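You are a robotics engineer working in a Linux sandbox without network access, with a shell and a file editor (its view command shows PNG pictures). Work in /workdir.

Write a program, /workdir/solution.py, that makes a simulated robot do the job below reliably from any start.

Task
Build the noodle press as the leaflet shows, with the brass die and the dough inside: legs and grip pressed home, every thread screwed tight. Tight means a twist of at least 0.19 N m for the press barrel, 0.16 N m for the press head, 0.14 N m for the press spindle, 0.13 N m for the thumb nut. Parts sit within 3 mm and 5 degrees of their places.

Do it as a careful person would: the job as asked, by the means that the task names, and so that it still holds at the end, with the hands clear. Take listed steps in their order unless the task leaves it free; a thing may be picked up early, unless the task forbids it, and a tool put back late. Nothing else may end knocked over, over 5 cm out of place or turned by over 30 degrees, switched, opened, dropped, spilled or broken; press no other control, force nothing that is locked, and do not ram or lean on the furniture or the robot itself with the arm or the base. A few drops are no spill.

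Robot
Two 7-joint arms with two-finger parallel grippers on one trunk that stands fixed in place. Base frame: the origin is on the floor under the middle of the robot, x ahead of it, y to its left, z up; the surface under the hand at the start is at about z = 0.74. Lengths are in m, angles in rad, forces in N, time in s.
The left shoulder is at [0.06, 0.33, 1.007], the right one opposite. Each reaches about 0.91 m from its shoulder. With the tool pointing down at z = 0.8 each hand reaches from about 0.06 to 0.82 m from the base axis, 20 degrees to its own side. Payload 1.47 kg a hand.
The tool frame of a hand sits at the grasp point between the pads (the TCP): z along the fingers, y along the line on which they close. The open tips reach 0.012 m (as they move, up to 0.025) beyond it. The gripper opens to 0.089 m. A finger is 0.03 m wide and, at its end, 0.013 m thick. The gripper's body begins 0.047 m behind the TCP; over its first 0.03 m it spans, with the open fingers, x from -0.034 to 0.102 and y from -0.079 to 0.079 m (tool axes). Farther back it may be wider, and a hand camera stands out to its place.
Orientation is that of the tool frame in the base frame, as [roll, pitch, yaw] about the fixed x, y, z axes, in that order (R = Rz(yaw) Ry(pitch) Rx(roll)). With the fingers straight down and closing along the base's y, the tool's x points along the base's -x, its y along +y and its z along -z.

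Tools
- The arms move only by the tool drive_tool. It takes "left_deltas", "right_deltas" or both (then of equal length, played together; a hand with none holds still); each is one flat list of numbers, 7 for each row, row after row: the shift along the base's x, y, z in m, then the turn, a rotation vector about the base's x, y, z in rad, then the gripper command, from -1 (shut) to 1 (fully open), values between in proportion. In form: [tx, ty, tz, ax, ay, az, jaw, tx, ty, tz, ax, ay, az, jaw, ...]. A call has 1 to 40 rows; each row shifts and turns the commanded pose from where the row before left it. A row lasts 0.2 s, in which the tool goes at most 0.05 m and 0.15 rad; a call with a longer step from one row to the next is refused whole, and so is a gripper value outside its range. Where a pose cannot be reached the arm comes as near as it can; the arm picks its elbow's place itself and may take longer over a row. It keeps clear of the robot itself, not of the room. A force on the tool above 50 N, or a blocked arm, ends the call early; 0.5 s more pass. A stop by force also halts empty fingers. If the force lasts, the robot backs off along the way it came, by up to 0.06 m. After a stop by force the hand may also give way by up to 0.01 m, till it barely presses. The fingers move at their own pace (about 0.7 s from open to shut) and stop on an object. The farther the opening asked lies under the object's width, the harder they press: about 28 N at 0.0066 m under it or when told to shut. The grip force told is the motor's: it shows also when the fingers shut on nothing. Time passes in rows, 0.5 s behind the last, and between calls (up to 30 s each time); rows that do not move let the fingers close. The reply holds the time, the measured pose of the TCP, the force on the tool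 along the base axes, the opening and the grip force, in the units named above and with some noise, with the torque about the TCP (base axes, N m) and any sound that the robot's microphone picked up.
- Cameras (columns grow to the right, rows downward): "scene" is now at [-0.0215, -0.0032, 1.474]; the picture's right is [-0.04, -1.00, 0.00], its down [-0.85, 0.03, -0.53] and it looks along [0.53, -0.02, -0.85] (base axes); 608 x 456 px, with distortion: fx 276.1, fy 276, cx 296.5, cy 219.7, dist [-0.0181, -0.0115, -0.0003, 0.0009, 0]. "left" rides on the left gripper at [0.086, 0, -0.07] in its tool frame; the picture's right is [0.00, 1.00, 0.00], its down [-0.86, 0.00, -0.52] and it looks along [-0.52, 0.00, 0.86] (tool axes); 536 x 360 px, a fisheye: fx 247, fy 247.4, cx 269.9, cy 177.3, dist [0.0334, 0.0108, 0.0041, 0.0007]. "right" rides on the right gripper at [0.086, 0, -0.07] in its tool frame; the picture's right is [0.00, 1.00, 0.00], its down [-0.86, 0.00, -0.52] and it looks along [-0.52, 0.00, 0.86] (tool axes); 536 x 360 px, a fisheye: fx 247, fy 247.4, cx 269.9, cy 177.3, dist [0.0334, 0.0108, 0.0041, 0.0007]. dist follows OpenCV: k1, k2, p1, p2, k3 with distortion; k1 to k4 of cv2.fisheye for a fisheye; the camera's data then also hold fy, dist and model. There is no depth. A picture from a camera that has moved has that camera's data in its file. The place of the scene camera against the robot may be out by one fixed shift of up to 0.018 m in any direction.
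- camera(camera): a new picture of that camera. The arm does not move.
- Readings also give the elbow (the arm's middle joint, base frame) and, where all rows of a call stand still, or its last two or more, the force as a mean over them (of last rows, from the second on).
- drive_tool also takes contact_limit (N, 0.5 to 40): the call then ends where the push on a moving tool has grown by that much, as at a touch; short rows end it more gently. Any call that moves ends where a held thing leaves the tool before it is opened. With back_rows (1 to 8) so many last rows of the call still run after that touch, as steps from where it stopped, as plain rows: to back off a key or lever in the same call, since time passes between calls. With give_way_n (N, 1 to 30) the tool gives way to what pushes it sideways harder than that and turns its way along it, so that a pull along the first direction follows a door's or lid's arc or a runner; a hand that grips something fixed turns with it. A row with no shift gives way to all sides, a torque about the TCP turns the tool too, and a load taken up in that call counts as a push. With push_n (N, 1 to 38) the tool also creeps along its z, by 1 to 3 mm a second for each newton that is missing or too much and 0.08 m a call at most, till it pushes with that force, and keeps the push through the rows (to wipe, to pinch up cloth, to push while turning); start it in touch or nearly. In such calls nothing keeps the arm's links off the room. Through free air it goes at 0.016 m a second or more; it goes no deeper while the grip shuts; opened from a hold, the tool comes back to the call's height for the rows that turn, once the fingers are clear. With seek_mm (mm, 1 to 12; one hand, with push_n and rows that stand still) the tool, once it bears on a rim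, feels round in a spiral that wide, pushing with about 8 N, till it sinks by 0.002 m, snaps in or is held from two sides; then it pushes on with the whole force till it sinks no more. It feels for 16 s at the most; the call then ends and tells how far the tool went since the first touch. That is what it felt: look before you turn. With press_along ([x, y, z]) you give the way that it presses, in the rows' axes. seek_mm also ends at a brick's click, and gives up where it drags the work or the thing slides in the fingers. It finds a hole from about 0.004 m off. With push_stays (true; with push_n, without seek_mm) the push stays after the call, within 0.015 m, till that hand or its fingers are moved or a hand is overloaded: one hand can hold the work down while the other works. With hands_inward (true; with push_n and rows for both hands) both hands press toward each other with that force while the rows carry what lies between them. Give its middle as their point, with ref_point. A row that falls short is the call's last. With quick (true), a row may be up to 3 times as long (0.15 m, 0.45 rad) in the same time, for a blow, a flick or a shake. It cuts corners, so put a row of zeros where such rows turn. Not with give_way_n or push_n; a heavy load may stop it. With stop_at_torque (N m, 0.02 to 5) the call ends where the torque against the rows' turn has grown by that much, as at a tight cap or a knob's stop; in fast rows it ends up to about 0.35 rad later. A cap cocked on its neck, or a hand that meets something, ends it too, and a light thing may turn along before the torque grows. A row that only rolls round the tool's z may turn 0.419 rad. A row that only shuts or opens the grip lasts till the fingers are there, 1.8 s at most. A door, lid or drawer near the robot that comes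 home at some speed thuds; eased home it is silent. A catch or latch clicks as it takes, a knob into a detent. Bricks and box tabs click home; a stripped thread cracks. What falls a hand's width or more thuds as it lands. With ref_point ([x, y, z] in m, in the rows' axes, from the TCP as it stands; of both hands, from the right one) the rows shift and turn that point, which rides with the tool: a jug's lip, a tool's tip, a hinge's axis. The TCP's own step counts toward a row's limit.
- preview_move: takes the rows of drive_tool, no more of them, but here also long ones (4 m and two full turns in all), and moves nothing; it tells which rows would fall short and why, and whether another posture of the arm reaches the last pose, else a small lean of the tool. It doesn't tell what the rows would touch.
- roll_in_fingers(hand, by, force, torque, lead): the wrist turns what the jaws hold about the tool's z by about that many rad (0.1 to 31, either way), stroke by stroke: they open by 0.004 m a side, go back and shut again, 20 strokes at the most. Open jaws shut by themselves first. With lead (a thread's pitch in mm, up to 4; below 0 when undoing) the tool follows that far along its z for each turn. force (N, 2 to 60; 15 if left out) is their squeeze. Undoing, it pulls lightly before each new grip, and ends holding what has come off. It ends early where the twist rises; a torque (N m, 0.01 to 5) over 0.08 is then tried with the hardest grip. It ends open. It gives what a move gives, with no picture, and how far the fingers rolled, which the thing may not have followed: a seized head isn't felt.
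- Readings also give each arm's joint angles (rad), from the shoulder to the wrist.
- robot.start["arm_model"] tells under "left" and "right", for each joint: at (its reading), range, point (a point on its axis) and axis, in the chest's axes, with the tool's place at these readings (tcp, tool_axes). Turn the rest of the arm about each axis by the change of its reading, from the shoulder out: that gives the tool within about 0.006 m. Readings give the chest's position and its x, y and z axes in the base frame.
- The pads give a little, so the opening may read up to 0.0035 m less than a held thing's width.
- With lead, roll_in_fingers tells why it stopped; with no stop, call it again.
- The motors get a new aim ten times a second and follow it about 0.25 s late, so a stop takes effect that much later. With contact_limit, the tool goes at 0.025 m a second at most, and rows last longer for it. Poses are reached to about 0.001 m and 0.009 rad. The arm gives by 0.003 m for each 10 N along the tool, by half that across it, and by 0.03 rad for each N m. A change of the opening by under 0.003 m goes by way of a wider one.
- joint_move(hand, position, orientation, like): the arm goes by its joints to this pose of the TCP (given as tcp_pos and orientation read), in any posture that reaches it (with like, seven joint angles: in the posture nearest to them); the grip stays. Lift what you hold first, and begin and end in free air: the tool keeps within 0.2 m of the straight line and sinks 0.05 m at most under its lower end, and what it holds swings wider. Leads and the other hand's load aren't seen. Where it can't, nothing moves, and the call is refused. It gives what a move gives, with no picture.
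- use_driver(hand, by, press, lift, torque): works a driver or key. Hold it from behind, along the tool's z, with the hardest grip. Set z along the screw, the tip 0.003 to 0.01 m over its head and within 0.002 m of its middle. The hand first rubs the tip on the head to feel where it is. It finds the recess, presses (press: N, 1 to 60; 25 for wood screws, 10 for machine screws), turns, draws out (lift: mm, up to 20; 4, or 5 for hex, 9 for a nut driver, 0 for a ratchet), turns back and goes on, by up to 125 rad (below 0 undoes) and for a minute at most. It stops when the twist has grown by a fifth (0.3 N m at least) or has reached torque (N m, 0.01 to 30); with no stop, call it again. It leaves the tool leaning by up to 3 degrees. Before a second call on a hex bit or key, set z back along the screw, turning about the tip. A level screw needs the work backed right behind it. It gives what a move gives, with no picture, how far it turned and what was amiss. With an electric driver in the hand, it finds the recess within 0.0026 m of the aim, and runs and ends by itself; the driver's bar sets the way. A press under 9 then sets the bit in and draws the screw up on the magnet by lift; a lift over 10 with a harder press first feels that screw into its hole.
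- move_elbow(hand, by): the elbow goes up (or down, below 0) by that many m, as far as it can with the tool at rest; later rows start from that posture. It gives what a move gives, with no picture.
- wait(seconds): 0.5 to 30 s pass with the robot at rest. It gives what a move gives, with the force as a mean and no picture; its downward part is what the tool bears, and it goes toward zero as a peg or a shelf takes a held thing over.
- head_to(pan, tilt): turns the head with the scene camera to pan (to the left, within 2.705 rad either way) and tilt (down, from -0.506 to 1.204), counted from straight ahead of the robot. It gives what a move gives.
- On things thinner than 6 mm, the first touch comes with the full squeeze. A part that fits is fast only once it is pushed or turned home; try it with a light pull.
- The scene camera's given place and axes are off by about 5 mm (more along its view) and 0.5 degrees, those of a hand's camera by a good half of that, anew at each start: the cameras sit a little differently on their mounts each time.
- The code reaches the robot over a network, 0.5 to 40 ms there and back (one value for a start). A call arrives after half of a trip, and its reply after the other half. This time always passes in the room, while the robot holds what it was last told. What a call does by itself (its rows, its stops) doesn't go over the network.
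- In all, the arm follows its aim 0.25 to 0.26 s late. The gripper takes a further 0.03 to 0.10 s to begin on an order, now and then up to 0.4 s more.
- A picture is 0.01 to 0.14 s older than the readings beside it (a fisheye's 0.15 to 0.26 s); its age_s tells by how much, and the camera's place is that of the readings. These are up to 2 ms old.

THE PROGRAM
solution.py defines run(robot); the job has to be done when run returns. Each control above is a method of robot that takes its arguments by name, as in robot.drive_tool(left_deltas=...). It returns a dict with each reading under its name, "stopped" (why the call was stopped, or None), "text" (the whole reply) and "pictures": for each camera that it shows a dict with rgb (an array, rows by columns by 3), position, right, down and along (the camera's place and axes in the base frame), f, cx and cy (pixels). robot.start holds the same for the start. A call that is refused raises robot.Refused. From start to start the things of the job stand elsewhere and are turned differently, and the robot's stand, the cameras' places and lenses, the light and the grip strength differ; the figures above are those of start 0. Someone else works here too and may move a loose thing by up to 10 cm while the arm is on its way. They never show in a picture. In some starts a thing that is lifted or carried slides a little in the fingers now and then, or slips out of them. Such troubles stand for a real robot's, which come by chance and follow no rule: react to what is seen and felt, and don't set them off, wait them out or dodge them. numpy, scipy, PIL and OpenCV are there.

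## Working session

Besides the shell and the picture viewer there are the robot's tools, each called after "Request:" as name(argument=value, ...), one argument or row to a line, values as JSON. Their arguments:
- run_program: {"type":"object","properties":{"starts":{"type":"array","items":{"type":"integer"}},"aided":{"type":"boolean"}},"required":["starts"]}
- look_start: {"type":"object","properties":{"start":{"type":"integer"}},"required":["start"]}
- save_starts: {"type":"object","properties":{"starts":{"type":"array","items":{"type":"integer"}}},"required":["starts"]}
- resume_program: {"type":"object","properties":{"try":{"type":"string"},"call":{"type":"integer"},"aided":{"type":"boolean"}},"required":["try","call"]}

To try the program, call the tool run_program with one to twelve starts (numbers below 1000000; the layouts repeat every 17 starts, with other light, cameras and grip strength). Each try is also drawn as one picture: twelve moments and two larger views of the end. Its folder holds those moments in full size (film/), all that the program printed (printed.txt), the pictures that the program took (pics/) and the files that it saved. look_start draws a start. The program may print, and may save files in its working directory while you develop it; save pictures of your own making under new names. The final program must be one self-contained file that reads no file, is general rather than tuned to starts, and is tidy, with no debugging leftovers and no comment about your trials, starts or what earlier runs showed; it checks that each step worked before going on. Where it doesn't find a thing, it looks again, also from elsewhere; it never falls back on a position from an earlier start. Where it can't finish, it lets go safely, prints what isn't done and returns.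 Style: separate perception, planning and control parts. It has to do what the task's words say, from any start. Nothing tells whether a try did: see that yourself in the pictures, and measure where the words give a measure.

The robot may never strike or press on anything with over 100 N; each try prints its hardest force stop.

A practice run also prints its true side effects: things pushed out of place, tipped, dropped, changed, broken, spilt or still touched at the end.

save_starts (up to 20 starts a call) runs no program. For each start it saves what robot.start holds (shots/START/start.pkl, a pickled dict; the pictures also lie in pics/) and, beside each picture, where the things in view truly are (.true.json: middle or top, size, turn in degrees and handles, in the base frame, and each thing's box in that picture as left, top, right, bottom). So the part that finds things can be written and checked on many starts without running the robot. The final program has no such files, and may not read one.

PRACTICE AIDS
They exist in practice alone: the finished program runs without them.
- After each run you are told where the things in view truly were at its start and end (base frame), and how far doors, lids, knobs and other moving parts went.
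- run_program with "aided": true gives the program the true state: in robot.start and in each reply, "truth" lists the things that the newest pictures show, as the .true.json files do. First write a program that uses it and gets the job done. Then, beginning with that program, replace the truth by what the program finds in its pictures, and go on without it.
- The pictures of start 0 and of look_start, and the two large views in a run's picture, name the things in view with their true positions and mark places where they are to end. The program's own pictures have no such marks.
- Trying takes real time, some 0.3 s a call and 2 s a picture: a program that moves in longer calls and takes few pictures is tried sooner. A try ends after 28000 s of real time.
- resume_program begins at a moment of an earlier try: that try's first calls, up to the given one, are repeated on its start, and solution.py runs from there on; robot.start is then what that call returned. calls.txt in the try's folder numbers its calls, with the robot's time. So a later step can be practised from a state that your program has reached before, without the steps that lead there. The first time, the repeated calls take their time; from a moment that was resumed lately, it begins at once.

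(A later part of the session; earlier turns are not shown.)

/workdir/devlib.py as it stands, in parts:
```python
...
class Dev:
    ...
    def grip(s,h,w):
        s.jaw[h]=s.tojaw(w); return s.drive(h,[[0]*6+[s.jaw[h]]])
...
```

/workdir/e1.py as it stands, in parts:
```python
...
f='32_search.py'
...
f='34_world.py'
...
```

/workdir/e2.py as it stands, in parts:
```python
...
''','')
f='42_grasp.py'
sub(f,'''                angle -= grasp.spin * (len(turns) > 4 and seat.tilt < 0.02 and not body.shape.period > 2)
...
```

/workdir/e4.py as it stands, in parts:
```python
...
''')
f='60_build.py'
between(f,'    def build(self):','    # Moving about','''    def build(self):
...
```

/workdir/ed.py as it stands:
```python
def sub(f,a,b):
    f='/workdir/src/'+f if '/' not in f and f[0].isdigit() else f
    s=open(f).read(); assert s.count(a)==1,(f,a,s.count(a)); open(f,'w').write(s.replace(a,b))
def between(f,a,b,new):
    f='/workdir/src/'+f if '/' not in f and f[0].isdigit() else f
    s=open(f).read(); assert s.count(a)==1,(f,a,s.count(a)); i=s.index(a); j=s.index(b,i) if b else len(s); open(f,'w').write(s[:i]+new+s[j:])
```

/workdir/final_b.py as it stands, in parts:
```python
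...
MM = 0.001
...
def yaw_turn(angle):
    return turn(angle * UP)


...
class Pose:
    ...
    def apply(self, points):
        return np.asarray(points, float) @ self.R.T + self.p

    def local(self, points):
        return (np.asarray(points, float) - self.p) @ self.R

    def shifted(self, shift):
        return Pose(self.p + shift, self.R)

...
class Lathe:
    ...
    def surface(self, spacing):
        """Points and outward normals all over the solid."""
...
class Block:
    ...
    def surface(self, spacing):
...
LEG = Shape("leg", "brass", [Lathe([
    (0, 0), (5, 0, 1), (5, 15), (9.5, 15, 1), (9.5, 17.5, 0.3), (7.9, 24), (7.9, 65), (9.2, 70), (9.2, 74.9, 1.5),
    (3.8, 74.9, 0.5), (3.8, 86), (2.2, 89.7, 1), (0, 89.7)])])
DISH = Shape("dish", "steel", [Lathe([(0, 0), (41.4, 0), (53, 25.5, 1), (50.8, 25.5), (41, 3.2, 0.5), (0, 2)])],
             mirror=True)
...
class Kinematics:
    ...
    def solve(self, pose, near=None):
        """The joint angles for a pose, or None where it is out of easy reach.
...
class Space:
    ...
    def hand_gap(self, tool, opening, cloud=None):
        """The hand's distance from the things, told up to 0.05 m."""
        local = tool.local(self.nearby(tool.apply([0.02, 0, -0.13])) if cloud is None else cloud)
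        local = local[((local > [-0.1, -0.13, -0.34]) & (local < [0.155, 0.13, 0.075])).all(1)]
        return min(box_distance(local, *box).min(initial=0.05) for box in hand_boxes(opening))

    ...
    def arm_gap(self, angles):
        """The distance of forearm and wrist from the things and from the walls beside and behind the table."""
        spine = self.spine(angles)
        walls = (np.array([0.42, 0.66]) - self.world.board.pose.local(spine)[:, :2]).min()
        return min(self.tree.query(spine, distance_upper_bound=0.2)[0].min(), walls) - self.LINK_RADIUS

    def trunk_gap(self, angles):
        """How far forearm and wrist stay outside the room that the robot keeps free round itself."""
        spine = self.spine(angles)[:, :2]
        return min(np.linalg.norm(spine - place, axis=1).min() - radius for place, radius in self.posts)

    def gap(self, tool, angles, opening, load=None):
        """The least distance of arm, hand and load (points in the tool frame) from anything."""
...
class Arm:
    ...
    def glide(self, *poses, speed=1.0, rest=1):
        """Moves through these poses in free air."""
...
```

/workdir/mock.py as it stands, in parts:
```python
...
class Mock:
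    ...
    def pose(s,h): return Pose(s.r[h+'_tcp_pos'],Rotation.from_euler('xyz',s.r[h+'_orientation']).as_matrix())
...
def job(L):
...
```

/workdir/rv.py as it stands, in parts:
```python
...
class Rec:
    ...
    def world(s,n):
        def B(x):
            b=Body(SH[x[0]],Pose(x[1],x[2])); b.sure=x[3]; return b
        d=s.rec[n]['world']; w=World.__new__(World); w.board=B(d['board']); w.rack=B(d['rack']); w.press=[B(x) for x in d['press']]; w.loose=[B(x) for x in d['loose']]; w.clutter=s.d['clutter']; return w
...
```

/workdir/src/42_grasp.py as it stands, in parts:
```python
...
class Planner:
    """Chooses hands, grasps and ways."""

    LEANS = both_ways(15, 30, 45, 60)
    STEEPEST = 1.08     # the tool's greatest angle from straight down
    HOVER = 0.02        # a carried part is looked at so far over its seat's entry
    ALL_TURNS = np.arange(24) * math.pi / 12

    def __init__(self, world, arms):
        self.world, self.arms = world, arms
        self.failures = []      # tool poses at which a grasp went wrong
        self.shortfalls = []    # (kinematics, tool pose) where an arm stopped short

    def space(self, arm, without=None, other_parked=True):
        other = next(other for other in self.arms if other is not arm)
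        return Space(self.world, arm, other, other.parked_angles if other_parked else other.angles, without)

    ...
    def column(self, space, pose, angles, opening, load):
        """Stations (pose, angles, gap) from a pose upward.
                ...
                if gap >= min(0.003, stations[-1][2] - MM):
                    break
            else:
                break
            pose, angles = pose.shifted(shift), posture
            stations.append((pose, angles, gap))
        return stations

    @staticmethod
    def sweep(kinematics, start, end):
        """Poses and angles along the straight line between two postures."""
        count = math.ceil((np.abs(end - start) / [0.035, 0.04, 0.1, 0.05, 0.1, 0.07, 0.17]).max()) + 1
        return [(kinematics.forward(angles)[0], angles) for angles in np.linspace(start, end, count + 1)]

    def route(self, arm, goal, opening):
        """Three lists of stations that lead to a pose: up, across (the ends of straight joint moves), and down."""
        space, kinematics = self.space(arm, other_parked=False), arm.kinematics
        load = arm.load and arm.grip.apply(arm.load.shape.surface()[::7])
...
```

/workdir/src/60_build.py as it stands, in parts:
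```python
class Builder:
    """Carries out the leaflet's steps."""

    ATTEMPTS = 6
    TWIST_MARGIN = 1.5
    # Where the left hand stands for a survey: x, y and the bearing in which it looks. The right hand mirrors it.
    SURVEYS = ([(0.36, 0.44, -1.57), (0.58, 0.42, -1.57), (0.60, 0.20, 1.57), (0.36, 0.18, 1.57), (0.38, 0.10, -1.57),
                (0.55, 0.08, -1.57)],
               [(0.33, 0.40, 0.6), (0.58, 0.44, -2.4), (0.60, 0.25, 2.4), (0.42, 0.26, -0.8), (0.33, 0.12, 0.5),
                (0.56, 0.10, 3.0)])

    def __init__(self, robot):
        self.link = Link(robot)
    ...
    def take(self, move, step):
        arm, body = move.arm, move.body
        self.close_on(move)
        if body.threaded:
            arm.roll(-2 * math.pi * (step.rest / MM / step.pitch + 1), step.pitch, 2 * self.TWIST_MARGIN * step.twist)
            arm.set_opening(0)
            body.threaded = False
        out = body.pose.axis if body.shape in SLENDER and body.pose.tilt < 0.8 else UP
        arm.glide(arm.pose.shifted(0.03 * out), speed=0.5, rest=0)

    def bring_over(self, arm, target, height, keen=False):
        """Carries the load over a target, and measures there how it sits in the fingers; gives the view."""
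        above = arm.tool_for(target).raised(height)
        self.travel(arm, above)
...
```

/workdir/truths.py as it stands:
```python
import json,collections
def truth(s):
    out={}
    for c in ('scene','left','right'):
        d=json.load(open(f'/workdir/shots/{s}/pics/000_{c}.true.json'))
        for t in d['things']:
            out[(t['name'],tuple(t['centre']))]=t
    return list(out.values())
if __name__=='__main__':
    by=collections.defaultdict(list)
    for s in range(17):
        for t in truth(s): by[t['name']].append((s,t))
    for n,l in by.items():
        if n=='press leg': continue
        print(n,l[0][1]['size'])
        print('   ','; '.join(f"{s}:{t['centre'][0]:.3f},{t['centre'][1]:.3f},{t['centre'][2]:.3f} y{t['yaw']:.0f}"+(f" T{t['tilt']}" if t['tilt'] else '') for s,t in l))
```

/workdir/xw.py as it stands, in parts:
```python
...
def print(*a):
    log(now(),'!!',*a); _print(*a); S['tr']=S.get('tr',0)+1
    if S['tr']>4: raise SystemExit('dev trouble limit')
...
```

```bash
cd /workdir && export OMP_NUM_THREADS=1 OPENBLAS_NUM_THREADS=1 && python3 - <<'E'
from ed import *
sub('42_grasp.py','''    ALL_TURNS = np.arange(24) * math.pi / 12
''','''    ALL_TURNS = np.arange(24) * math.pi / 12
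    INLAND = (0.04, 0.28)       # half the size of the board's middle, well away from the table's edges
''')
sub('42_grasp.py','''    @staticmethod
    def sweep(''','''    def way_inland(self, arm):
        """Poses that draw a load low toward the board's middle, as far as there is room, before it is lifted high."""
        space, shape = self.space(arm), arm.load.shape
        load, board, kinematics = arm.grip.apply(shape.surface()[::7]), self.world.board.pose, arm.kinematics

        def exposure(tool):
            place = board.local((tool @ arm.grip).apply(shape.middle))
            return np.linalg.norm(np.maximum(np.abs(place[:2]) - self.INLAND, 0)) + 0.7 * place[2]

        def farthest(tool, angles, step):
            while exposure(tool.shifted(step)) < exposure(tool) - 0.005:
                angles = kinematics.solve(tool.shifted(step), angles)
                if (angles is None or space.trunk_gap(angles) < 0.01
                        or space.gap(tool.shifted(step), angles, arm.opening, load) < 0.018):
                    break
                tool = tool.shifted(step)
            return tool

        start = kinematics.solve(arm.pose, arm.angles)
        rise = self.column(space, arm.pose, start, arm.opening, load)[:3] if start is not None else []
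        ways = [[pose for pose, _, _ in rise[1:i + 1]] + [farthest(tool, angles, yaw_turn(bearing) @ [0.015, 0, 0])]
                for i, (tool, angles, _) in enumerate(rise) for bearing in self.ALL_TURNS]
        return min((way for way in ways if exposure(way[-1]) < exposure(arm.pose) - 0.015),
                   key=lambda way: exposure(way[-1]) + 0.1 * np.linalg.norm(way[-1].p - arm.pose.p), default=[])

    @staticmethod
    def sweep(''')
sub('60_build.py','''        arm.glide(arm.pose.shifted(0.03 * out), speed=0.5, rest=0)
''','''        arm.glide(arm.pose.shifted(0.03 * out), speed=0.5, rest=0)
        inland = self.planner.way_inland(arm)
        if inland:
            arm.glide(*inland, speed=0.6, rest=0)
''')
sub('60_build.py','    ATTEMPTS = 6\n','    ATTEMPTS = 8\n')
E
cat > h6.py <<'E'
import mock
from mock import *
LOG=[]
_w=Planner.way_inland
def w(s,arm):
    t=time.time(); r=_w(s,arm); f=lambda tool:s.world.board.pose.local((tool@arm.grip).apply(arm.load.shape.middle))
    a=f(arm.pose); b=f(r[-1]) if r else a
    edge=lambda p:min(p[0]+0.175,p[1]+0.43)
    if edge(a)<0.08: LOG.append('%s %.0f>%.0f+%.0f'%(arm.load.shape.name[-6:],edge(a)*100,edge(b)*100,(b[2]-a[2])*100))
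    T.append(time.time()-t)
    return r
T=[]
Planner.way_inland=w
def job2(L):
    LOG.clear(); o=job(L).splitlines(); return '\n'.join(l for l in o if '!!' in l or 'robot s' in l or 'BAD' in l or 'LAYOUT' in l)+'\n    '+'; '.join(LOG)+' | cpu max %.1f\n'%max(T+[0])
from multiprocessing import Pool
cv2.setNumThreads(1)
with Pool(2) as p:
    for o in p.imap(job2,range(17)): print(o,end='',flush=True)
E
time python3 h6.py
```

```text
LAYOUT 0 missing [] survey t 40
   robot s 457 cpu 60
    dish 3>13+-0; barrel 6>14+0; dough 6>15+0; piston 1>15+0; head 3>15+0; pindle 2>13+0; crank -1>13+-0; grip -2>14+0 | cpu max 1.7
LAYOUT 1 missing [] survey t 40
   robot s 465 cpu 88
    dough 4>15+0; piston -2>15+0; crank -3>15+0; mb nut -1>14+2; grip -1>14+0 | cpu max 1.6
LAYOUT 2 missing [] survey t 40
   robot s 457 cpu 49
    dish 5>14+0; barrel 2>14+-0; dough 1>18+2; crank 1>14+2; mb nut -2>14+0 | cpu max 1.7
LAYOUT 3 missing [] survey t 40
   robot s 498 cpu 71
    dough 7>16+0; piston 0>16+0; crank 4>14+3; mb nut 6>14+-0; grip -2>15+0 | cpu max 1.6
LAYOUT 4 missing [] survey t 40
   robot s 457 cpu 58
    dish 5>14+-0; barrel -2>14+-0; dough 0>15+-0; piston -1>13+-0; head 6>15+-0; pindle -2>14+-0; crank 1>13+2; mb nut -3>15+0; grip 1>16+-0 | cpu max 2.1
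LAYOUT 5 missing [] survey t 40
   robot s 429 cpu 40
    ss die 2>15+2; mb nut -1>15+-0; grip 3>15+0 | cpu max 2.1
LAYOUT 6 missing [] survey t 40
   robot s 464 cpu 83
    dish 4>14+0; ss die -1>15+-0; piston 6>14+-0; head 5>15+-0; pindle 1>13+-0; crank -0>13+0; mb nut -1>14+-0; grip 2>15+-0 | cpu max 2.7
LAYOUT 7 missing [] survey t 40
   robot s 439 cpu 41
    ss die 4>15+3; dough 6>13+-0; head 1>14+-0; crank 8>14+0; grip -2>15+-0 | cpu max 2.1
LAYOUT 8 missing ['steel die'] survey t 40
   robot s 433 cpu 38
    dish 5>15+0; barrel 5>14+0; dough 2>20+0; crank -1>13+0; mb nut -2>15+0 | cpu max 2.1
LAYOUT 9 missing [] survey t 38
   robot s 469 cpu 52
    dough -2>15+-0; piston 4>14+-0; head 0>15+-0; crank -1>13+0; mb nut 6>16+-0; mb nut 5>14+0; grip 3>13+0 | cpu max 2.7
LAYOUT 10 missing [] survey t 40
   robot s 425 cpu 42
    dish 5>14+0; ss die 4>12+0; piston -1>16+-0; mb nut -2>14+3; grip 1>14+-0 | cpu max 2.1
LAYOUT 11 missing [] survey t 40
   leg[l c-1.2] leg[l c-1.1] leg[l c-1.2] dish[l c0.7] collar[l c-0.7] brass die[r c1.2] barrel[r c-1.2] dough[r c1.2] piston[r c1.1] head[r c-1.2] spindle[l c-1.2] crank[r* c3.2 l-15 d10,r c0.4]8s thumb nut[l* c3.8 l45,l c-1.1]25s BAD22 grip[r c-1.2]
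   robot s 483 cpu 65
    dish 6>13+0; ss die 2>16+3; dough 6>14+0; piston 6>14+-0; head 6>19+2; crank 1>14+0; mb nut -1>13+0 | cpu max 2.7
LAYOUT 12 missing [] survey t 40
   robot s 450 cpu 79
    ss die 3>14+-0; dough 0>15+-0; head 8>15+-0; crank 7>14+3; mb nut -1>13+0; grip 2>15+-0 | cpu max 2.1
LAYOUT 13 missing [] survey t 40
   robot s 474 cpu 80
    ss die 7>13+-0; barrel -2>14+-0; piston 2>15+-0; grip -2>14+-0 | cpu max 2.7
LAYOUT 14 missing [] survey t 38
   robot s 442 cpu 39
    barrel -2>15+2; dough 7>14+0; head -1>15+-0; crank 1>15+-0 | cpu max 2.1
LAYOUT 15 missing [] survey t 38
   robot s 426 cpu 38
    ss die -1>13+3; barrel -2>13+-0; dough 1>16+-0; pindle 3>14+0; crank 0>13+0; grip -2>15+-0 | cpu max 2.1
LAYOUT 16 missing [] survey t 40
   robot s 431 cpu 33
    ss die 2>15+3; dough 1>15+2; grip 5>14+-0 | cpu max 2.7
real	8m2.438s
user	15m48.455s
sys	0m1.036s
```

```bash
cd /workdir && export OMP_NUM_THREADS=1 OPENBLAS_NUM_THREADS=1 && cat > h7.py <<'E'
import mock
from mock import *
if sys.argv[1]=='old': Planner.way_inland=lambda s,a:[]
_d=Mock.drive_tool
def d(s,**k):
    b=s.bad; h='left' if k.get('left_deltas') else 'right'; p0=s.pose(h); q0=s.r[h+'_joint angles']; r=_d(s,**k)
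    if s.bad>b: print(sys.argv[1],'BAD',s.bad-b,[f.name for f in traceback.extract_stack()[-9:-4]],p0.p,s.pose(h).p,q0,s.r[h+'_joint angles'])
    return r
Mock.drive_tool=d
print(job(11))
E
(python3 h7.py old > /tmp/o1 & python3 h7.py new > /tmp/o2; wait); cat /tmp/o1 /tmp/o2
```

```text
old BAD 6 ['put_down', 'bring_over', 'travel', 'move', 'glide'] [ 0.269 -0.182  0.807] [0.464 0.078 0.804] [ 1.203  0.388  0.     2.103 -0.282  0.453 -1.353] [ 0.696 -0.167  0.     2.289  2.668 -0.27  -2.56 ]
old BAD 2 ['put_down', 'bring_over', 'travel', 'move', 'glide'] [0.464 0.078 0.804] [0.464 0.078 0.799] [ 0.696 -0.167  0.     2.289  2.668 -0.27  -2.56 ] [ 0.696 -0.167  0.     2.289  2.668 -0.27  -2.56 ]
old BAD 2 ['job', 'fit', 'fetch', 'put_down', 'glide'] [0.464 0.078 0.799] [0.464 0.078 0.787] [ 0.696 -0.167  0.     2.289  2.668 -0.27  -2.56 ] [ 0.696 -0.167  0.     2.289  2.668 -0.27  -2.56 ]
old BAD 7 ['<module>', 'job', 'fit', 'fetch', 'put_down'] [0.464 0.078 0.787] [0.464 0.078 0.773] [ 0.696 -0.167  0.     2.289  2.668 -0.27  -2.56 ] [ 0.696 -0.167  0.     2.289  2.668 -0.27  -2.56 ]
old BAD 1 ['fetch', 'put_down', '<lambda>', 'let_go', 'set_opening'] [0.464 0.078 0.773] [0.464 0.078 0.773] [ 0.696 -0.167  0.     2.289  2.668 -0.27  -2.56 ] [ 0.696 -0.167  0.     2.289  2.668 -0.27  -2.56 ]
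old BAD 4 ['fetch', 'put_down', '<lambda>', 'let_go', 'glide'] [0.464 0.078 0.773] [0.447 0.088 0.793] [ 0.696 -0.167  0.     2.289  2.668 -0.27  -2.56 ] [ 0.696 -0.167  0.     2.289  2.668 -0.27  -2.56 ]
LAYOUT 11 missing [] survey t 40
   leg[l c-1.2] leg[l c-1.1] leg[l c-1.2] dish[l c0.7] collar[l c-0.7] brass die[r c1.2] barrel[r c-1.2] dough[r c1.2] piston[r c1.1] head[r c-1.2] spindle[l c-1.2] crank[r* c3.2 l-15 d10,r c0.4]8s thumb nut[l* c3.8 l45,l c-1.1]31s BAD22 grip[r c-1.2]
   robot s 456 cpu 65

new BAD 8 ['put_down', 'bring_over', 'travel', 'move', 'glide'] [ 0.431 -0.087  1.274] [0.464 0.078 0.799] [ 0.738 -0.321  0.     2.067  1.56   0.531 -2.618] [ 0.679 -0.167  0.     2.276  2.731 -0.275 -2.634]
new BAD 2 ['job', 'fit', 'fetch', 'put_down', 'glide'] [0.464 0.078 0.799] [0.464 0.078 0.787] [ 0.679 -0.167  0.     2.276  2.731 -0.275 -2.634] [ 0.679 -0.167  0.     2.276  2.731 -0.275 -2.634]
new BAD 7 ['<module>', 'job', 'fit', 'fetch', 'put_down'] [0.464 0.078 0.787] [0.464 0.078 0.773] [ 0.679 -0.167  0.     2.276  2.731 -0.275 -2.634] [ 0.679 -0.167  0.     2.276  2.731 -0.275 -2.634]
new BAD 1 ['fetch', 'put_down', '<lambda>', 'let_go', 'set_opening'] [0.464 0.078 0.773] [0.464 0.078 0.773] [ 0.679 -0.167  0.     2.276  2.731 -0.275 -2.634] [ 0.679 -0.167  0.     2.276  2.731 -0.275 -2.634]
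new BAD 4 ['fetch', 'put_down', '<lambda>', 'let_go', 'glide'] [0.464 0.078 0.773] [0.447 0.088 0.793] [ 0.679 -0.167  0.     2.276  2.731 -0.275 -2.634] [ 0.679 -0.167  0.     2.276  2.731 -0.275 -2.634]
LAYOUT 11 missing [] survey t 40
   leg[l c-1.2] leg[l c-1.1] leg[l c-1.2] dish[l c0.7] collar[l c-0.7] brass die[r c1.2] barrel[r c-1.2] dough[r c1.2] piston[r c1.1] head[r c-1.2] spindle[l c-1.2] crank[r* c3.2 l-15 d10,r c0.4]9s thumb nut[l* c3.8 l45,l c-1.1]30s BAD22 grip[r c-1.2]
   robot s 483 cpu 70
```

```bash
cd /workdir && export OMP_NUM_THREADS=1 OPENBLAS_NUM_THREADS=1 && cat > h8.py <<'E'
import mock
from mock import *
LOG=[]
_r=Planner.route
def route(s,arm,goal,opening):
    way=_r(s,arm,goal,opening)
    if arm.load:
        ups,across,downs=way
        zs=[p.p[2] for a,b in zip(across,across[1:]) for p,_ in s.sweep(arm.kinematics,a[1],b[1])]
        over=max(zs)-max(goal.p[2],arm.pose.p[2])
        if over>0.055 or len(across)>2: LOG.append('%s %s +%.0f%s q%s->%s'%(arm.hand[0],arm.load.shape.name,over*100,' FOLDED'*(len(across)>2),across[0][1][4:].round(1),across[-1][1][4:].round(1)))
    return way
Planner.route=route
if sys.argv[1]=='old': Planner.way_inland=lambda s,a:[]
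def job2(L):
    LOG.clear(); o=job(L).splitlines(); return f'{L}: '+'; '.join(LOG)+''.join(l for l in o if '!!' in l)+'\n'
from multiprocessing import Pool
cv2.setNumThreads(1)
with Pool(2) as p:
    for o in p.imap(job2,[int(a) for a in sys.argv[2:]] or range(17)): print(o,end='',flush=True)
E
python3 h8.py new
```

```text
0: l dish +10 q[-0.4  1.2  0.8]->[-0.6  0.7 -0.2]; l crank +10 q[-0.1  1.6  0.4]->[-0.   1.7  1. ]
1: l dish +10 q[-0.4  1.1  0.6]->[-0.6  0.6 -0.3]
2: l leg +7 q[-0.   1.   0.1]->[-0.   1.  -0.1]; l dish +10 q[-0.4  1.2  0.8]->[-0.6  0.9  0.2]; r thumb nut +15 q[-0.4  0.6 -2.3]->[ 0.2 -0.6 -0.1]
3: l dish +10 q[-0.4  1.2  0.8]->[-0.6  0.7 -0.2]; r grip +10 q[-0.2  1.5 -0.4]->[-0.  -0.8  0. ]
4: l dish +10 q[-0.4  1.2  0.6]->[-0.6  0.6 -0.4]
5: l dish +10 q[-0.4  1.1  0.6]->[-0.5  0.6 -0.5]
6: l leg +7 q[-0.   1.   0.1]->[-0.   1.  -0.1]; l dish +10 q[-0.4  1.2  0.7]->[-0.6  0.9  0.2]
7: l leg +7 q[0.  1.  0.1]->[ 0.   1.  -0.1]; l dish +10 q[-0.4  1.2  0.8]->[-0.5  1.   0.4]; l crank +14 q[ 0.   1.9 -0.4]->[0.  1.7 0.3]
8: l dish +10 q[-0.4  1.2  0.7]->[-0.5  0.5 -0.5]
9: l dish +10 q[-0.4  1.2  0.6]->[-0.3  1.5  0.9]
10: l dish +10 q[-0.3  1.2  0.9]->[-0.6  0.7 -0.1]
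11: l dish +10 q[-0.4  1.2  0.8]->[-0.5  1.1  0.5]; l thumb nut +47 FOLDED q[-0.1  1.6 -1.7]->[ 3.  -0.4 -2.9]
12: l dish +10 q[-0.4  1.1  0.6]->[-0.6  0.6 -0.3]; l thumb nut +24 q[-0.4  1.1 -1.6]->[ 0.2  0.6 -0.4]
13: l dish +10 q[-0.4  1.2  0.6]->[-0.6  0.6 -0.3]; r grip +7 q[-0.8 -0.4  0.4]->[0.9 1.1 1.1]
14: l dish +10 q[-0.4  1.1  0.7]->[-0.2  1.4  1.1]
15: l dish +10 q[-0.4  1.2  0.8]->[-0.2  1.5  1.2]
16: l dish +10 q[-0.4  1.2  0.7]->[-0.2  1.5  1. ]
```

```bash
cd /workdir && export OMP_NUM_THREADS=1 OPENBLAS_NUM_THREADS=1 && python3 h8.py old 0 7 11 12 2 3
```

```text
0: l leg +8 q[-0.   1.   0.7]->[-0.   1.  -0.1]; l dish +10 q[-0.4  1.2  0.8]->[-0.6  0.7 -0.2]; r grip +7 q[0.2 1.  0.6]->[-0.   1.2 -0.1]
7: l leg +8 q[0.  1.  0.6]->[ 0.   1.  -0.1]; l dish +10 q[-0.4  1.2  0.7]->[-0.5  1.   0.4]
11: l leg +10 q[-0.   1.1  0.7]->[-0.   1.1  0. ]; l dish +11 q[-0.4  1.2  0.7]->[-0.5  1.1  0.5]; l thumb nut +27 q[-0.2  0.9 -1.5]->[ 2.7 -0.3 -2.6]
12: l leg +8 q[-0.   1.1  0.7]->[-0.   1.   0.1]; l dish +10 q[-0.5  1.   0.5]->[-0.6  0.6 -0.3]; l thumb nut +27 q[-0.4  1.1 -1.4]->[ 0.2  0.7 -0.3]
2: l leg +10 q[-0.   1.1  0.5]->[-0.   1.  -0.1]; l leg +8 q[-0.   1.   0.1]->[-0.   1.  -0.1]; l dish +10 q[-0.4  1.2  0.7]->[-0.6  0.9  0.2]; r thumb nut +25 q[-0.4  1.2 -1.9]->[ 0.6 -0.3 -0.5]
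3: l dish +10 q[-0.4  1.2  0.7]->[-0.6  0.7 -0.2]; r grip +12 q[-0.2  1.9 -0.4]->[-0.  -0.7  0. ]
```

```bash
cd /workdir && export OMP_NUM_THREADS=1 OPENBLAS_NUM_THREADS=1 && python3 - <<'E'
from ed import *
between('42_grasp.py','    def way_inland(','    @staticmethod\n    def sweep(','''    def way_inland(self, arm):
        """Poses that draw a load low toward the board's middle, as far as there is room, before it is lifted high."""
        space, shape = self.space(arm), arm.load.shape
        load = arm.grip.apply(shape.surface()[::7])

        def exposure(tool):
            place = self.world.board.pose.local((tool @ arm.grip).apply(shape.middle))
            return np.linalg.norm(np.maximum(np.abs(place[:2]) - self.INLAND, 0)) + 0.7 * place[2]

        def from_press(tool):
            return np.linalg.norm((tool.p - self.world.press[0].pose.p)[:2])

        def farthest(tool, angles, step):
            ahead, nearest = tool.shifted(step), min(self.TURNING_ROOM, from_press(tool) - 0.01)
            while exposure(ahead) < exposure(tool) - 0.005 and from_press(ahead) > nearest:
                angles = arm.kinematics.solve(ahead, angles)
                if (angles is None or space.trunk_gap(angles) < 0.01
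                        or space.gap(ahead, angles, arm.opening, load) < 0.018):
                    break
                tool, ahead = ahead, ahead.shifted(step)
            return tool

        start = arm.kinematics.solve(arm.pose, arm.angles)
        rise = [] if start is None else self.column(space, arm.pose, start, arm.opening, load)[:3]
        ways = [[pose for pose, _, _ in rise[1:i + 1]] + [farthest(tool, angles, yaw_turn(bearing) @ [0.015, 0, 0])]
                for i, (tool, angles, _) in enumerate(rise) for bearing in self.ALL_TURNS]
        return min((way for way in ways if exposure(way[-1]) < exposure(arm.pose) - 0.015),
                   key=lambda way: exposure(way[-1]) + 0.15 * np.linalg.norm(way[-1].p - arm.pose.p), default=[])

''')
sub('42_grasp.py','''well away from the table's edges
''','''well away from the table's edges
    TURNING_ROOM = 0.17         # so far from the press's axis a hand can rise and turn
''')
E
cat > h9.py <<'E'
import mock
from mock import *
LOG=[]; T=[]
_r=Planner.route
def route(s,arm,goal,opening):
    way=_r(s,arm,goal,opening)
    if arm.load:
        ups,across,downs=way
        zs=[p.p[2] for a,b in zip(across,across[1:]) for p,_ in s.sweep(arm.kinematics,a[1],b[1])]
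        over=max(zs)-max(goal.p[2],arm.pose.p[2])
        if over>0.055 and arm.load.shape not in (DISH,LEG) or len(across)>2: LOG.append('[HIGH %s %s +%.0f%s]'%(arm.hand[0],arm.load.shape.name,over*100,' FOLDED'*(len(across)>2)))
    return way
Planner.route=route
_w=Planner.way_inland
def w(s,arm):
    t=time.time(); r=_w(s,arm); f=lambda tool:s.world.board.pose.local((tool@arm.grip).apply(arm.load.shape.middle))
    a=f(arm.pose); b=f(r[-1]) if r else a
    edge=lambda p:min(p[0]+0.175,p[1]+0.43)
    if edge(a)<0.08 and edge(b)<0.12 or np.linalg.norm(b-a)>0.22: LOG.append('%s %.0f>%.0f+%.0f len%.0f'%(arm.load.shape.name[-6:],edge(a)*100,edge(b)*100,(b[2]-a[2])*100,np.linalg.norm(b-a)*100))
    T.append(time.time()-t)
    return r
Planner.way_inland=w
def job2(L):
    LOG.clear(); o=job(L).splitlines(); return f'{L}: '+'; '.join(LOG)+''.join(l for l in o if '!!' in l or 'BAD' in l)+' cpu%.1f\n'%max(T)
from multiprocessing import Pool
cv2.setNumThreads(1)
with Pool(2) as p:
    for o in p.imap(job2,[int(a) for a in sys.argv[1:]] or range(17)): print(o,end='',flush=True)
E
python3 h9.py
```

```text
0: [HIGH l crank +10] cpu0.8
1: mb nut -1>11+-0 len26; [HIGH l thumb nut +10] cpu1.2
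2: [HIGH r thumb nut +15] cpu1.1
3: [HIGH r grip +10] cpu1.2
4: crank 1>13+2 len23 cpu1.3
5:  cpu1.2
6: crank -0>13+0 len27 cpu2.3
7: [HIGH l crank +14] cpu1.3
8: pindle 33>19+0 len23 cpu1.3
9: dough -2>15+-0 len24 cpu2.3
10:  cpu1.3
11: [HIGH l thumb nut +47 FOLDED]   leg[l c-1.2] leg[l c-1.1] leg[l c-1.2] dish[l c0.7] collar[l c-0.7] brass die[r c1.2] barrel[r c-1.2] dough[r c1.2] piston[r c1.1] head[r c-1.2] spindle[l c-1.2] crank[r* c3.2 l-15 d10,r c0.4]6s thumb nut[l* c3.8 l45,l c-1.1]22s BAD22 grip[r c-1.2] cpu2.3
12: [HIGH l thumb nut +24] cpu1.3
13: [HIGH r grip +7] cpu2.3
14:  cpu1.3
15: ss die -1>12+5 len26 cpu1.3
16:  cpu2.3
```

```bash
cd /workdir && export OMP_NUM_THREADS=1 OPENBLAS_NUM_THREADS=1 && cat > h10.py <<'E'
import mock
from mock import *
_r=Planner.route
L=int(sys.argv[1]); NAME=sys.argv[2]
def route(s,arm,goal,opening):
    way=_r(s,arm,goal,opening)
    if arm.load and arm.load.shape.name==NAME:
        space=s.space(arm,other_parked=False); load=arm.grip.apply(arm.load.shape.surface()[::7]); K=arm.kinematics
        print(L,'press',s.world.press[0].pose.p,'from',arm.pose.p,'to',goal.p)
        rise=s.column(space,arm.pose,K.solve(arm.pose,arm.angles),arm.opening,load); fall=s.column(space,goal,K.solve(goal),opening,load)
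        print(' rise',[(round(p.p[2],3),round(g,3)) for p,_,g in rise]); print(' fall',[(round(p.p[2],3),round(g,3)) for p,_,g in fall])
        for level in np.arange(max(rise[0][0].p[2], fall[0][0].p[2]) + MM, 1.22, 0.025):
            u,d=([st for st in c if st[0].p[2]<level][-1] for c in (rise,fall))
            sw=s.sweep(K,u[1],d[1]); g=[space.gap(p,a,arm.opening,load) for p,a in sw]; i=int(np.argmin(g)); p,a=sw[i]
            print('  level %.3f gap %.3f at %d/%d'%(level,g[i],i,len(g)),p.p,'hand %.3f arm %.3f'%(space.hand_gap(p,arm.opening),space.arm_gap(a)))
    return way
Planner.route=route
job(L)
E
(python3 h10.py 7 crank > /tmp/o1 & python3 h10.py 11 'thumb nut' > /tmp/o2; wait); cat /tmp/o1 /tmp/o2 | sed 's/np.float64//g'
```

```text
7 press [0.348 0.007 0.75 ] from [ 0.373 -0.28   0.807] to [0.343 0.01  1.057]
 rise [((0.807), (0.03)), ((0.832), (0.048)), ((0.857), (0.023)), ((0.882), (0.004)), ((0.907), (0.003)), ((0.932), (0.003)), ((0.957), (0.002)), ((0.982), (0.007)), ((1.007), (0.005)), ((1.032), (0.008)), ((1.057), (0.008)), ((1.082), (0.008)), ((1.107), (0.007)), ((1.132), (0.007)), ((1.157), (0.016)), ((1.182), (0.034))]
 fall [((1.057), (0.02)), ((1.082), (0.045)), ((1.107), (0.05)), ((1.132), (0.05)), ((1.157), (0.05)), ((1.182), (0.05))]
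  level 1.058 gap 0.008 at 0/17 [ 0.33  -0.194  1.057] hand 0.008 arm 0.047
  level 1.083 gap 0.008 at 0/18 [ 0.33  -0.194  1.082] hand 0.008 arm 0.046
  level 1.108 gap 0.007 at 0/19 [ 0.33  -0.194  1.107] hand 0.007 arm 0.046
  level 1.133 gap 0.007 at 0/21 [ 0.329 -0.194  1.132] hand 0.007 arm 0.044
  level 1.158 gap 0.016 at 0/19 [ 0.322 -0.18   1.157] hand 0.016 arm 0.057
  level 1.183 gap 0.034 at 0/17 [ 0.311 -0.159  1.182] hand 0.034 arm 0.076
  level 1.208 gap 0.034 at 0/17 [ 0.311 -0.159  1.182] hand 0.034 arm 0.076
11 press [ 0.351 -0.036  0.75 ] from [ 0.412 -0.265  0.807] to [0.464 0.078 0.799]
 rise [((0.807), (0.02)), ((0.832), (0.042)), ((0.857), (0.04)), ((0.882), (0.031)), ((0.907), (0.025)), ((0.932), (0.02)), ((0.957), (0.015)), ((0.982), (0.01)), ((1.007), (0.005)), ((1.032), (0.007)), ((1.057), (0.008)), ((1.082), (0.012)), ((1.107), (0.016)), ((1.132), (0.018)), ((1.157), (0.027)), ((1.182), (0.039))]
 fall [((0.799), (0.016)), ((0.824), (0.018)), ((0.849), (0.028)), ((0.874), (0.044)), ((0.899), (0.05)), ((0.924), (0.05)), ((0.949), (0.05)), ((0.974), (0.05)), ((0.999), (0.05)), ((1.024), (0.05))]
  level 0.808 gap -0.063 at 9/28 [ 0.462 -0.18   0.78 ] hand 0.000 arm -0.063
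  level 0.833 gap -0.063 at 11/29 [ 0.468 -0.161  0.808] hand 0.005 arm -0.063
  level 0.858 gap -0.044 at 11/29 [ 0.468 -0.162  0.838] hand 0.017 arm -0.044
  level 0.883 gap -0.030 at 15/30 [ 0.477 -0.12   0.868] hand 0.008 arm -0.030
  level 0.908 gap -0.009 at 15/30 [ 0.474 -0.124  0.9  ] hand 0.010 arm -0.009
  level 0.933 gap 0.008 at 19/31 [ 0.47  -0.092  0.932] hand 0.008 arm 0.013
  level 0.958 gap 0.015 at 0/28 [ 0.412 -0.265  0.957] hand 0.015 arm 0.031
  level 0.983 gap 0.005 at 9/31 [ 0.418 -0.282  1.071] hand 0.005 arm 0.078
  level 1.008 gap 0.001 at 9/33 [ 0.419 -0.292  1.107] hand 0.001 arm 0.078
  level 1.033 gap 0.007 at 0/33 [ 0.408 -0.258  1.032] hand 0.007 arm 0.008
  level 1.058 gap 0.005 at 4/33 [ 0.386 -0.287  1.099] hand 0.005 arm 0.032
  level 1.083 gap 0.001 at 3/33 [ 0.386 -0.284  1.109] hand 0.001 arm 0.025
  level 1.108 gap 0.000 at 7/33 [ 0.374 -0.301  1.189] hand 0.000 arm 0.060
  level 1.133 gap 0.000 at 5/33 [ 0.362 -0.283  1.179] hand 0.000 arm 0.051
  level 1.158 gap 0.000 at 6/33 [ 0.351 -0.279  1.213] hand 0.000 arm 0.067
  level 1.183 gap 0.000 at 7/33 [ 0.34  -0.276  1.248] hand 0.000 arm 0.082
  level 1.208 gap 0.000 at 7/33 [ 0.34  -0.276  1.248] hand 0.000 arm 0.082
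11 press [ 0.351 -0.036  0.75 ] from [0.48  0.069 0.81 ] to [ 0.351 -0.036  1.06 ]
 rise [((0.81), (0.024)), ((0.835), (0.042)), ((0.86), (0.05)), ((0.885), (0.05)), ((0.91), (0.05)), ((0.935), (0.05)), ((0.96), (0.05)), ((0.985), (0.05)), ((1.01), (0.05)), ((1.035), (0.05)), ((1.06), (0.05)), ((1.085), (0.05)), ((1.11), (0.05)), ((1.135), (0.05)), ((1.16), (0.05)), ((1.185), (0.05))]
 fall [((1.06), (0.02)), ((1.085), (0.045)), ((1.11), (0.05)), ((1.135), (0.05)), ((1.16), (0.05)), ((1.185), (0.05))]
  level 1.061 gap 0.020 at 11/12 [ 0.351 -0.036  1.06 ] hand 0.027 arm 0.135
  level 1.086 gap 0.045 at 11/12 [ 0.351 -0.036  1.085] hand 0.050 arm 0.266
  level 1.111 gap 0.050 at 0/12 [0.48  0.069 1.11 ] hand 0.050 arm 0.272
  level 1.136 gap 0.050 at 0/12 [0.48  0.069 1.135] hand 0.050 arm 0.275
  level 1.161 gap 0.050 at 0/12 [0.48  0.069 1.16 ] hand 0.050 arm 0.279
  level 1.186 gap 0.050 at 0/12 [0.48  0.069 1.185] hand 0.050 arm 0.285
  level 1.211 gap 0.050 at 0/12 [0.48  0.069 1.185] hand 0.050 arm 0.285
```

```bash
cd /workdir && export OMP_NUM_THREADS=1 OPENBLAS_NUM_THREADS=1 && python3 - <<'E'
from ed import *
between('42_grasp.py','        def from_press(tool):','                angles = arm.kinematics.solve(ahead, angles)','''        def crowding(tool):
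            """How far the tool stands within the room that it needs to rise beside the press and the other hand."""
            others = np.array([self.world.press[0].pose.p, space.other_hand])
            return np.maximum([0.18, 0.3] - np.linalg.norm((others - tool.p)[:, :2], axis=1), 0)

        def farthest(tool, angles, step):
            ahead, allowed = tool.shifted(step), crowding(tool) + 0.01
            while exposure(ahead) < exposure(tool) - 0.005 and (crowding(ahead) < allowed).all():
''')
sub('42_grasp.py','''    TURNING_ROOM = 0.17         # so far from the press's axis a hand can rise and turn
''','')
E
python3 h9.py
```

```text
0: crank -1>-1+0 len0 cpu0.9
1: mb nut -1>1+-0 len3 cpu1.3
2: [HIGH r thumb nut +15] cpu1.1
3: [HIGH r grip +10] cpu1.4
4: crank 1>7+5 len9 cpu1.5
5:  cpu1.6
6:  cpu2.3
7:  cpu1.6
8: pindle 33>19+0 len23 cpu1.6
9: dough -2>15+-0 len24 cpu2.3
10:  cpu1.6
11: mb nut -1>-1+0 len0; [HIGH l thumb nut +27]   leg[l c-1.2] leg[l c-1.1] leg[l c-1.2] dish[l c0.7] collar[l c-0.7] brass die[r c1.2] barrel[r c-1.2] dough[r c1.2] piston[r c1.1] head[r c-1.2] spindle[l c-1.2] crank[r* c3.2 l-15 d10,r c0.4]6s thumb nut[l* c3.8 l45,l c-1.1]19s BAD22 grip[r c-1.2] cpu2.3
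12: mb nut -1>8+-0 len9; [HIGH l thumb nut +28] cpu1.6
13: [HIGH r grip +7] cpu2.3
14:  cpu1.6
15: ss die -1>1+0 len4; crank 0>9+0 len9 cpu1.6
16:  cpu2.3
```

```bash
cd /workdir && export OMP_NUM_THREADS=1 OPENBLAS_NUM_THREADS=1 && cat src/*.py > solution.py && cp solution.py final_c.py && python3 -c "import solution" && awk 'length>120' solution.py | wc -l && diff final_b.py final_c.py
```

```text
0
1509a1510
>     INLAND = (0.04, 0.28)       # half the size of the board's middle, well away from the table's edges
1733a1735,1765
>     def way_inland(self, arm):
>         """Poses that draw a load low toward the board's middle, as far as there is room, before it is lifted high."""
>         space, shape = self.space(arm), arm.load.shape
>         load = arm.grip.apply(shape.surface()[::7])
> 
>         def exposure(tool):
>             place = self.world.board.pose.local((tool @ arm.grip).apply(shape.middle))
>             return np.linalg.norm(np.maximum(np.abs(place[:2]) - self.INLAND, 0)) + 0.7 * place[2]
> 
>         def crowding(tool):
>             """How far the tool stands within the room that it needs to rise beside the press and the other hand."""
>             others = np.array([self.world.press[0].pose.p, space.other_hand])
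>             return np.maximum([0.18, 0.3] - np.linalg.norm((others - tool.p)[:, :2], axis=1), 0)
> 
>         def farthest(tool, angles, step):
>             ahead, allowed = tool.shifted(step), crowding(tool) + 0.01
>             while exposure(ahead) < exposure(tool) - 0.005 and (crowding(ahead) < allowed).all():
>                 angles = arm.kinematics.solve(ahead, angles)
>                 if (angles is None or space.trunk_gap(angles) < 0.01
>                         or space.gap(ahead, angles, arm.opening, load) < 0.018):
>                     break
>                 tool, ahead = ahead, ahead.shifted(step)
>             return tool
> 
>         start = arm.kinematics.solve(arm.pose, arm.angles)
>         rise = [] if start is None else self.column(space, arm.pose, start, arm.opening, load)[:3]
>         ways = [[pose for pose, _, _ in rise[1:i + 1]] + [farthest(tool, angles, yaw_turn(bearing) @ [0.015, 0, 0])]
>                 for i, (tool, angles, _) in enumerate(rise) for bearing in self.ALL_TURNS]
>         return min((way for way in ways if exposure(way[-1]) < exposure(arm.pose) - 0.015),
>                    key=lambda way: exposure(way[-1]) + 0.15 * np.linalg.norm(way[-1].p - arm.pose.p), default=[])
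> 
1966c1998
<     ATTEMPTS = 6
---
>     ATTEMPTS = 8
2182a2215,2217
>         inland = self.planner.way_inland(arm)
>         if inland:
>             arm.glide(*inland, speed=0.6, rest=0)
```

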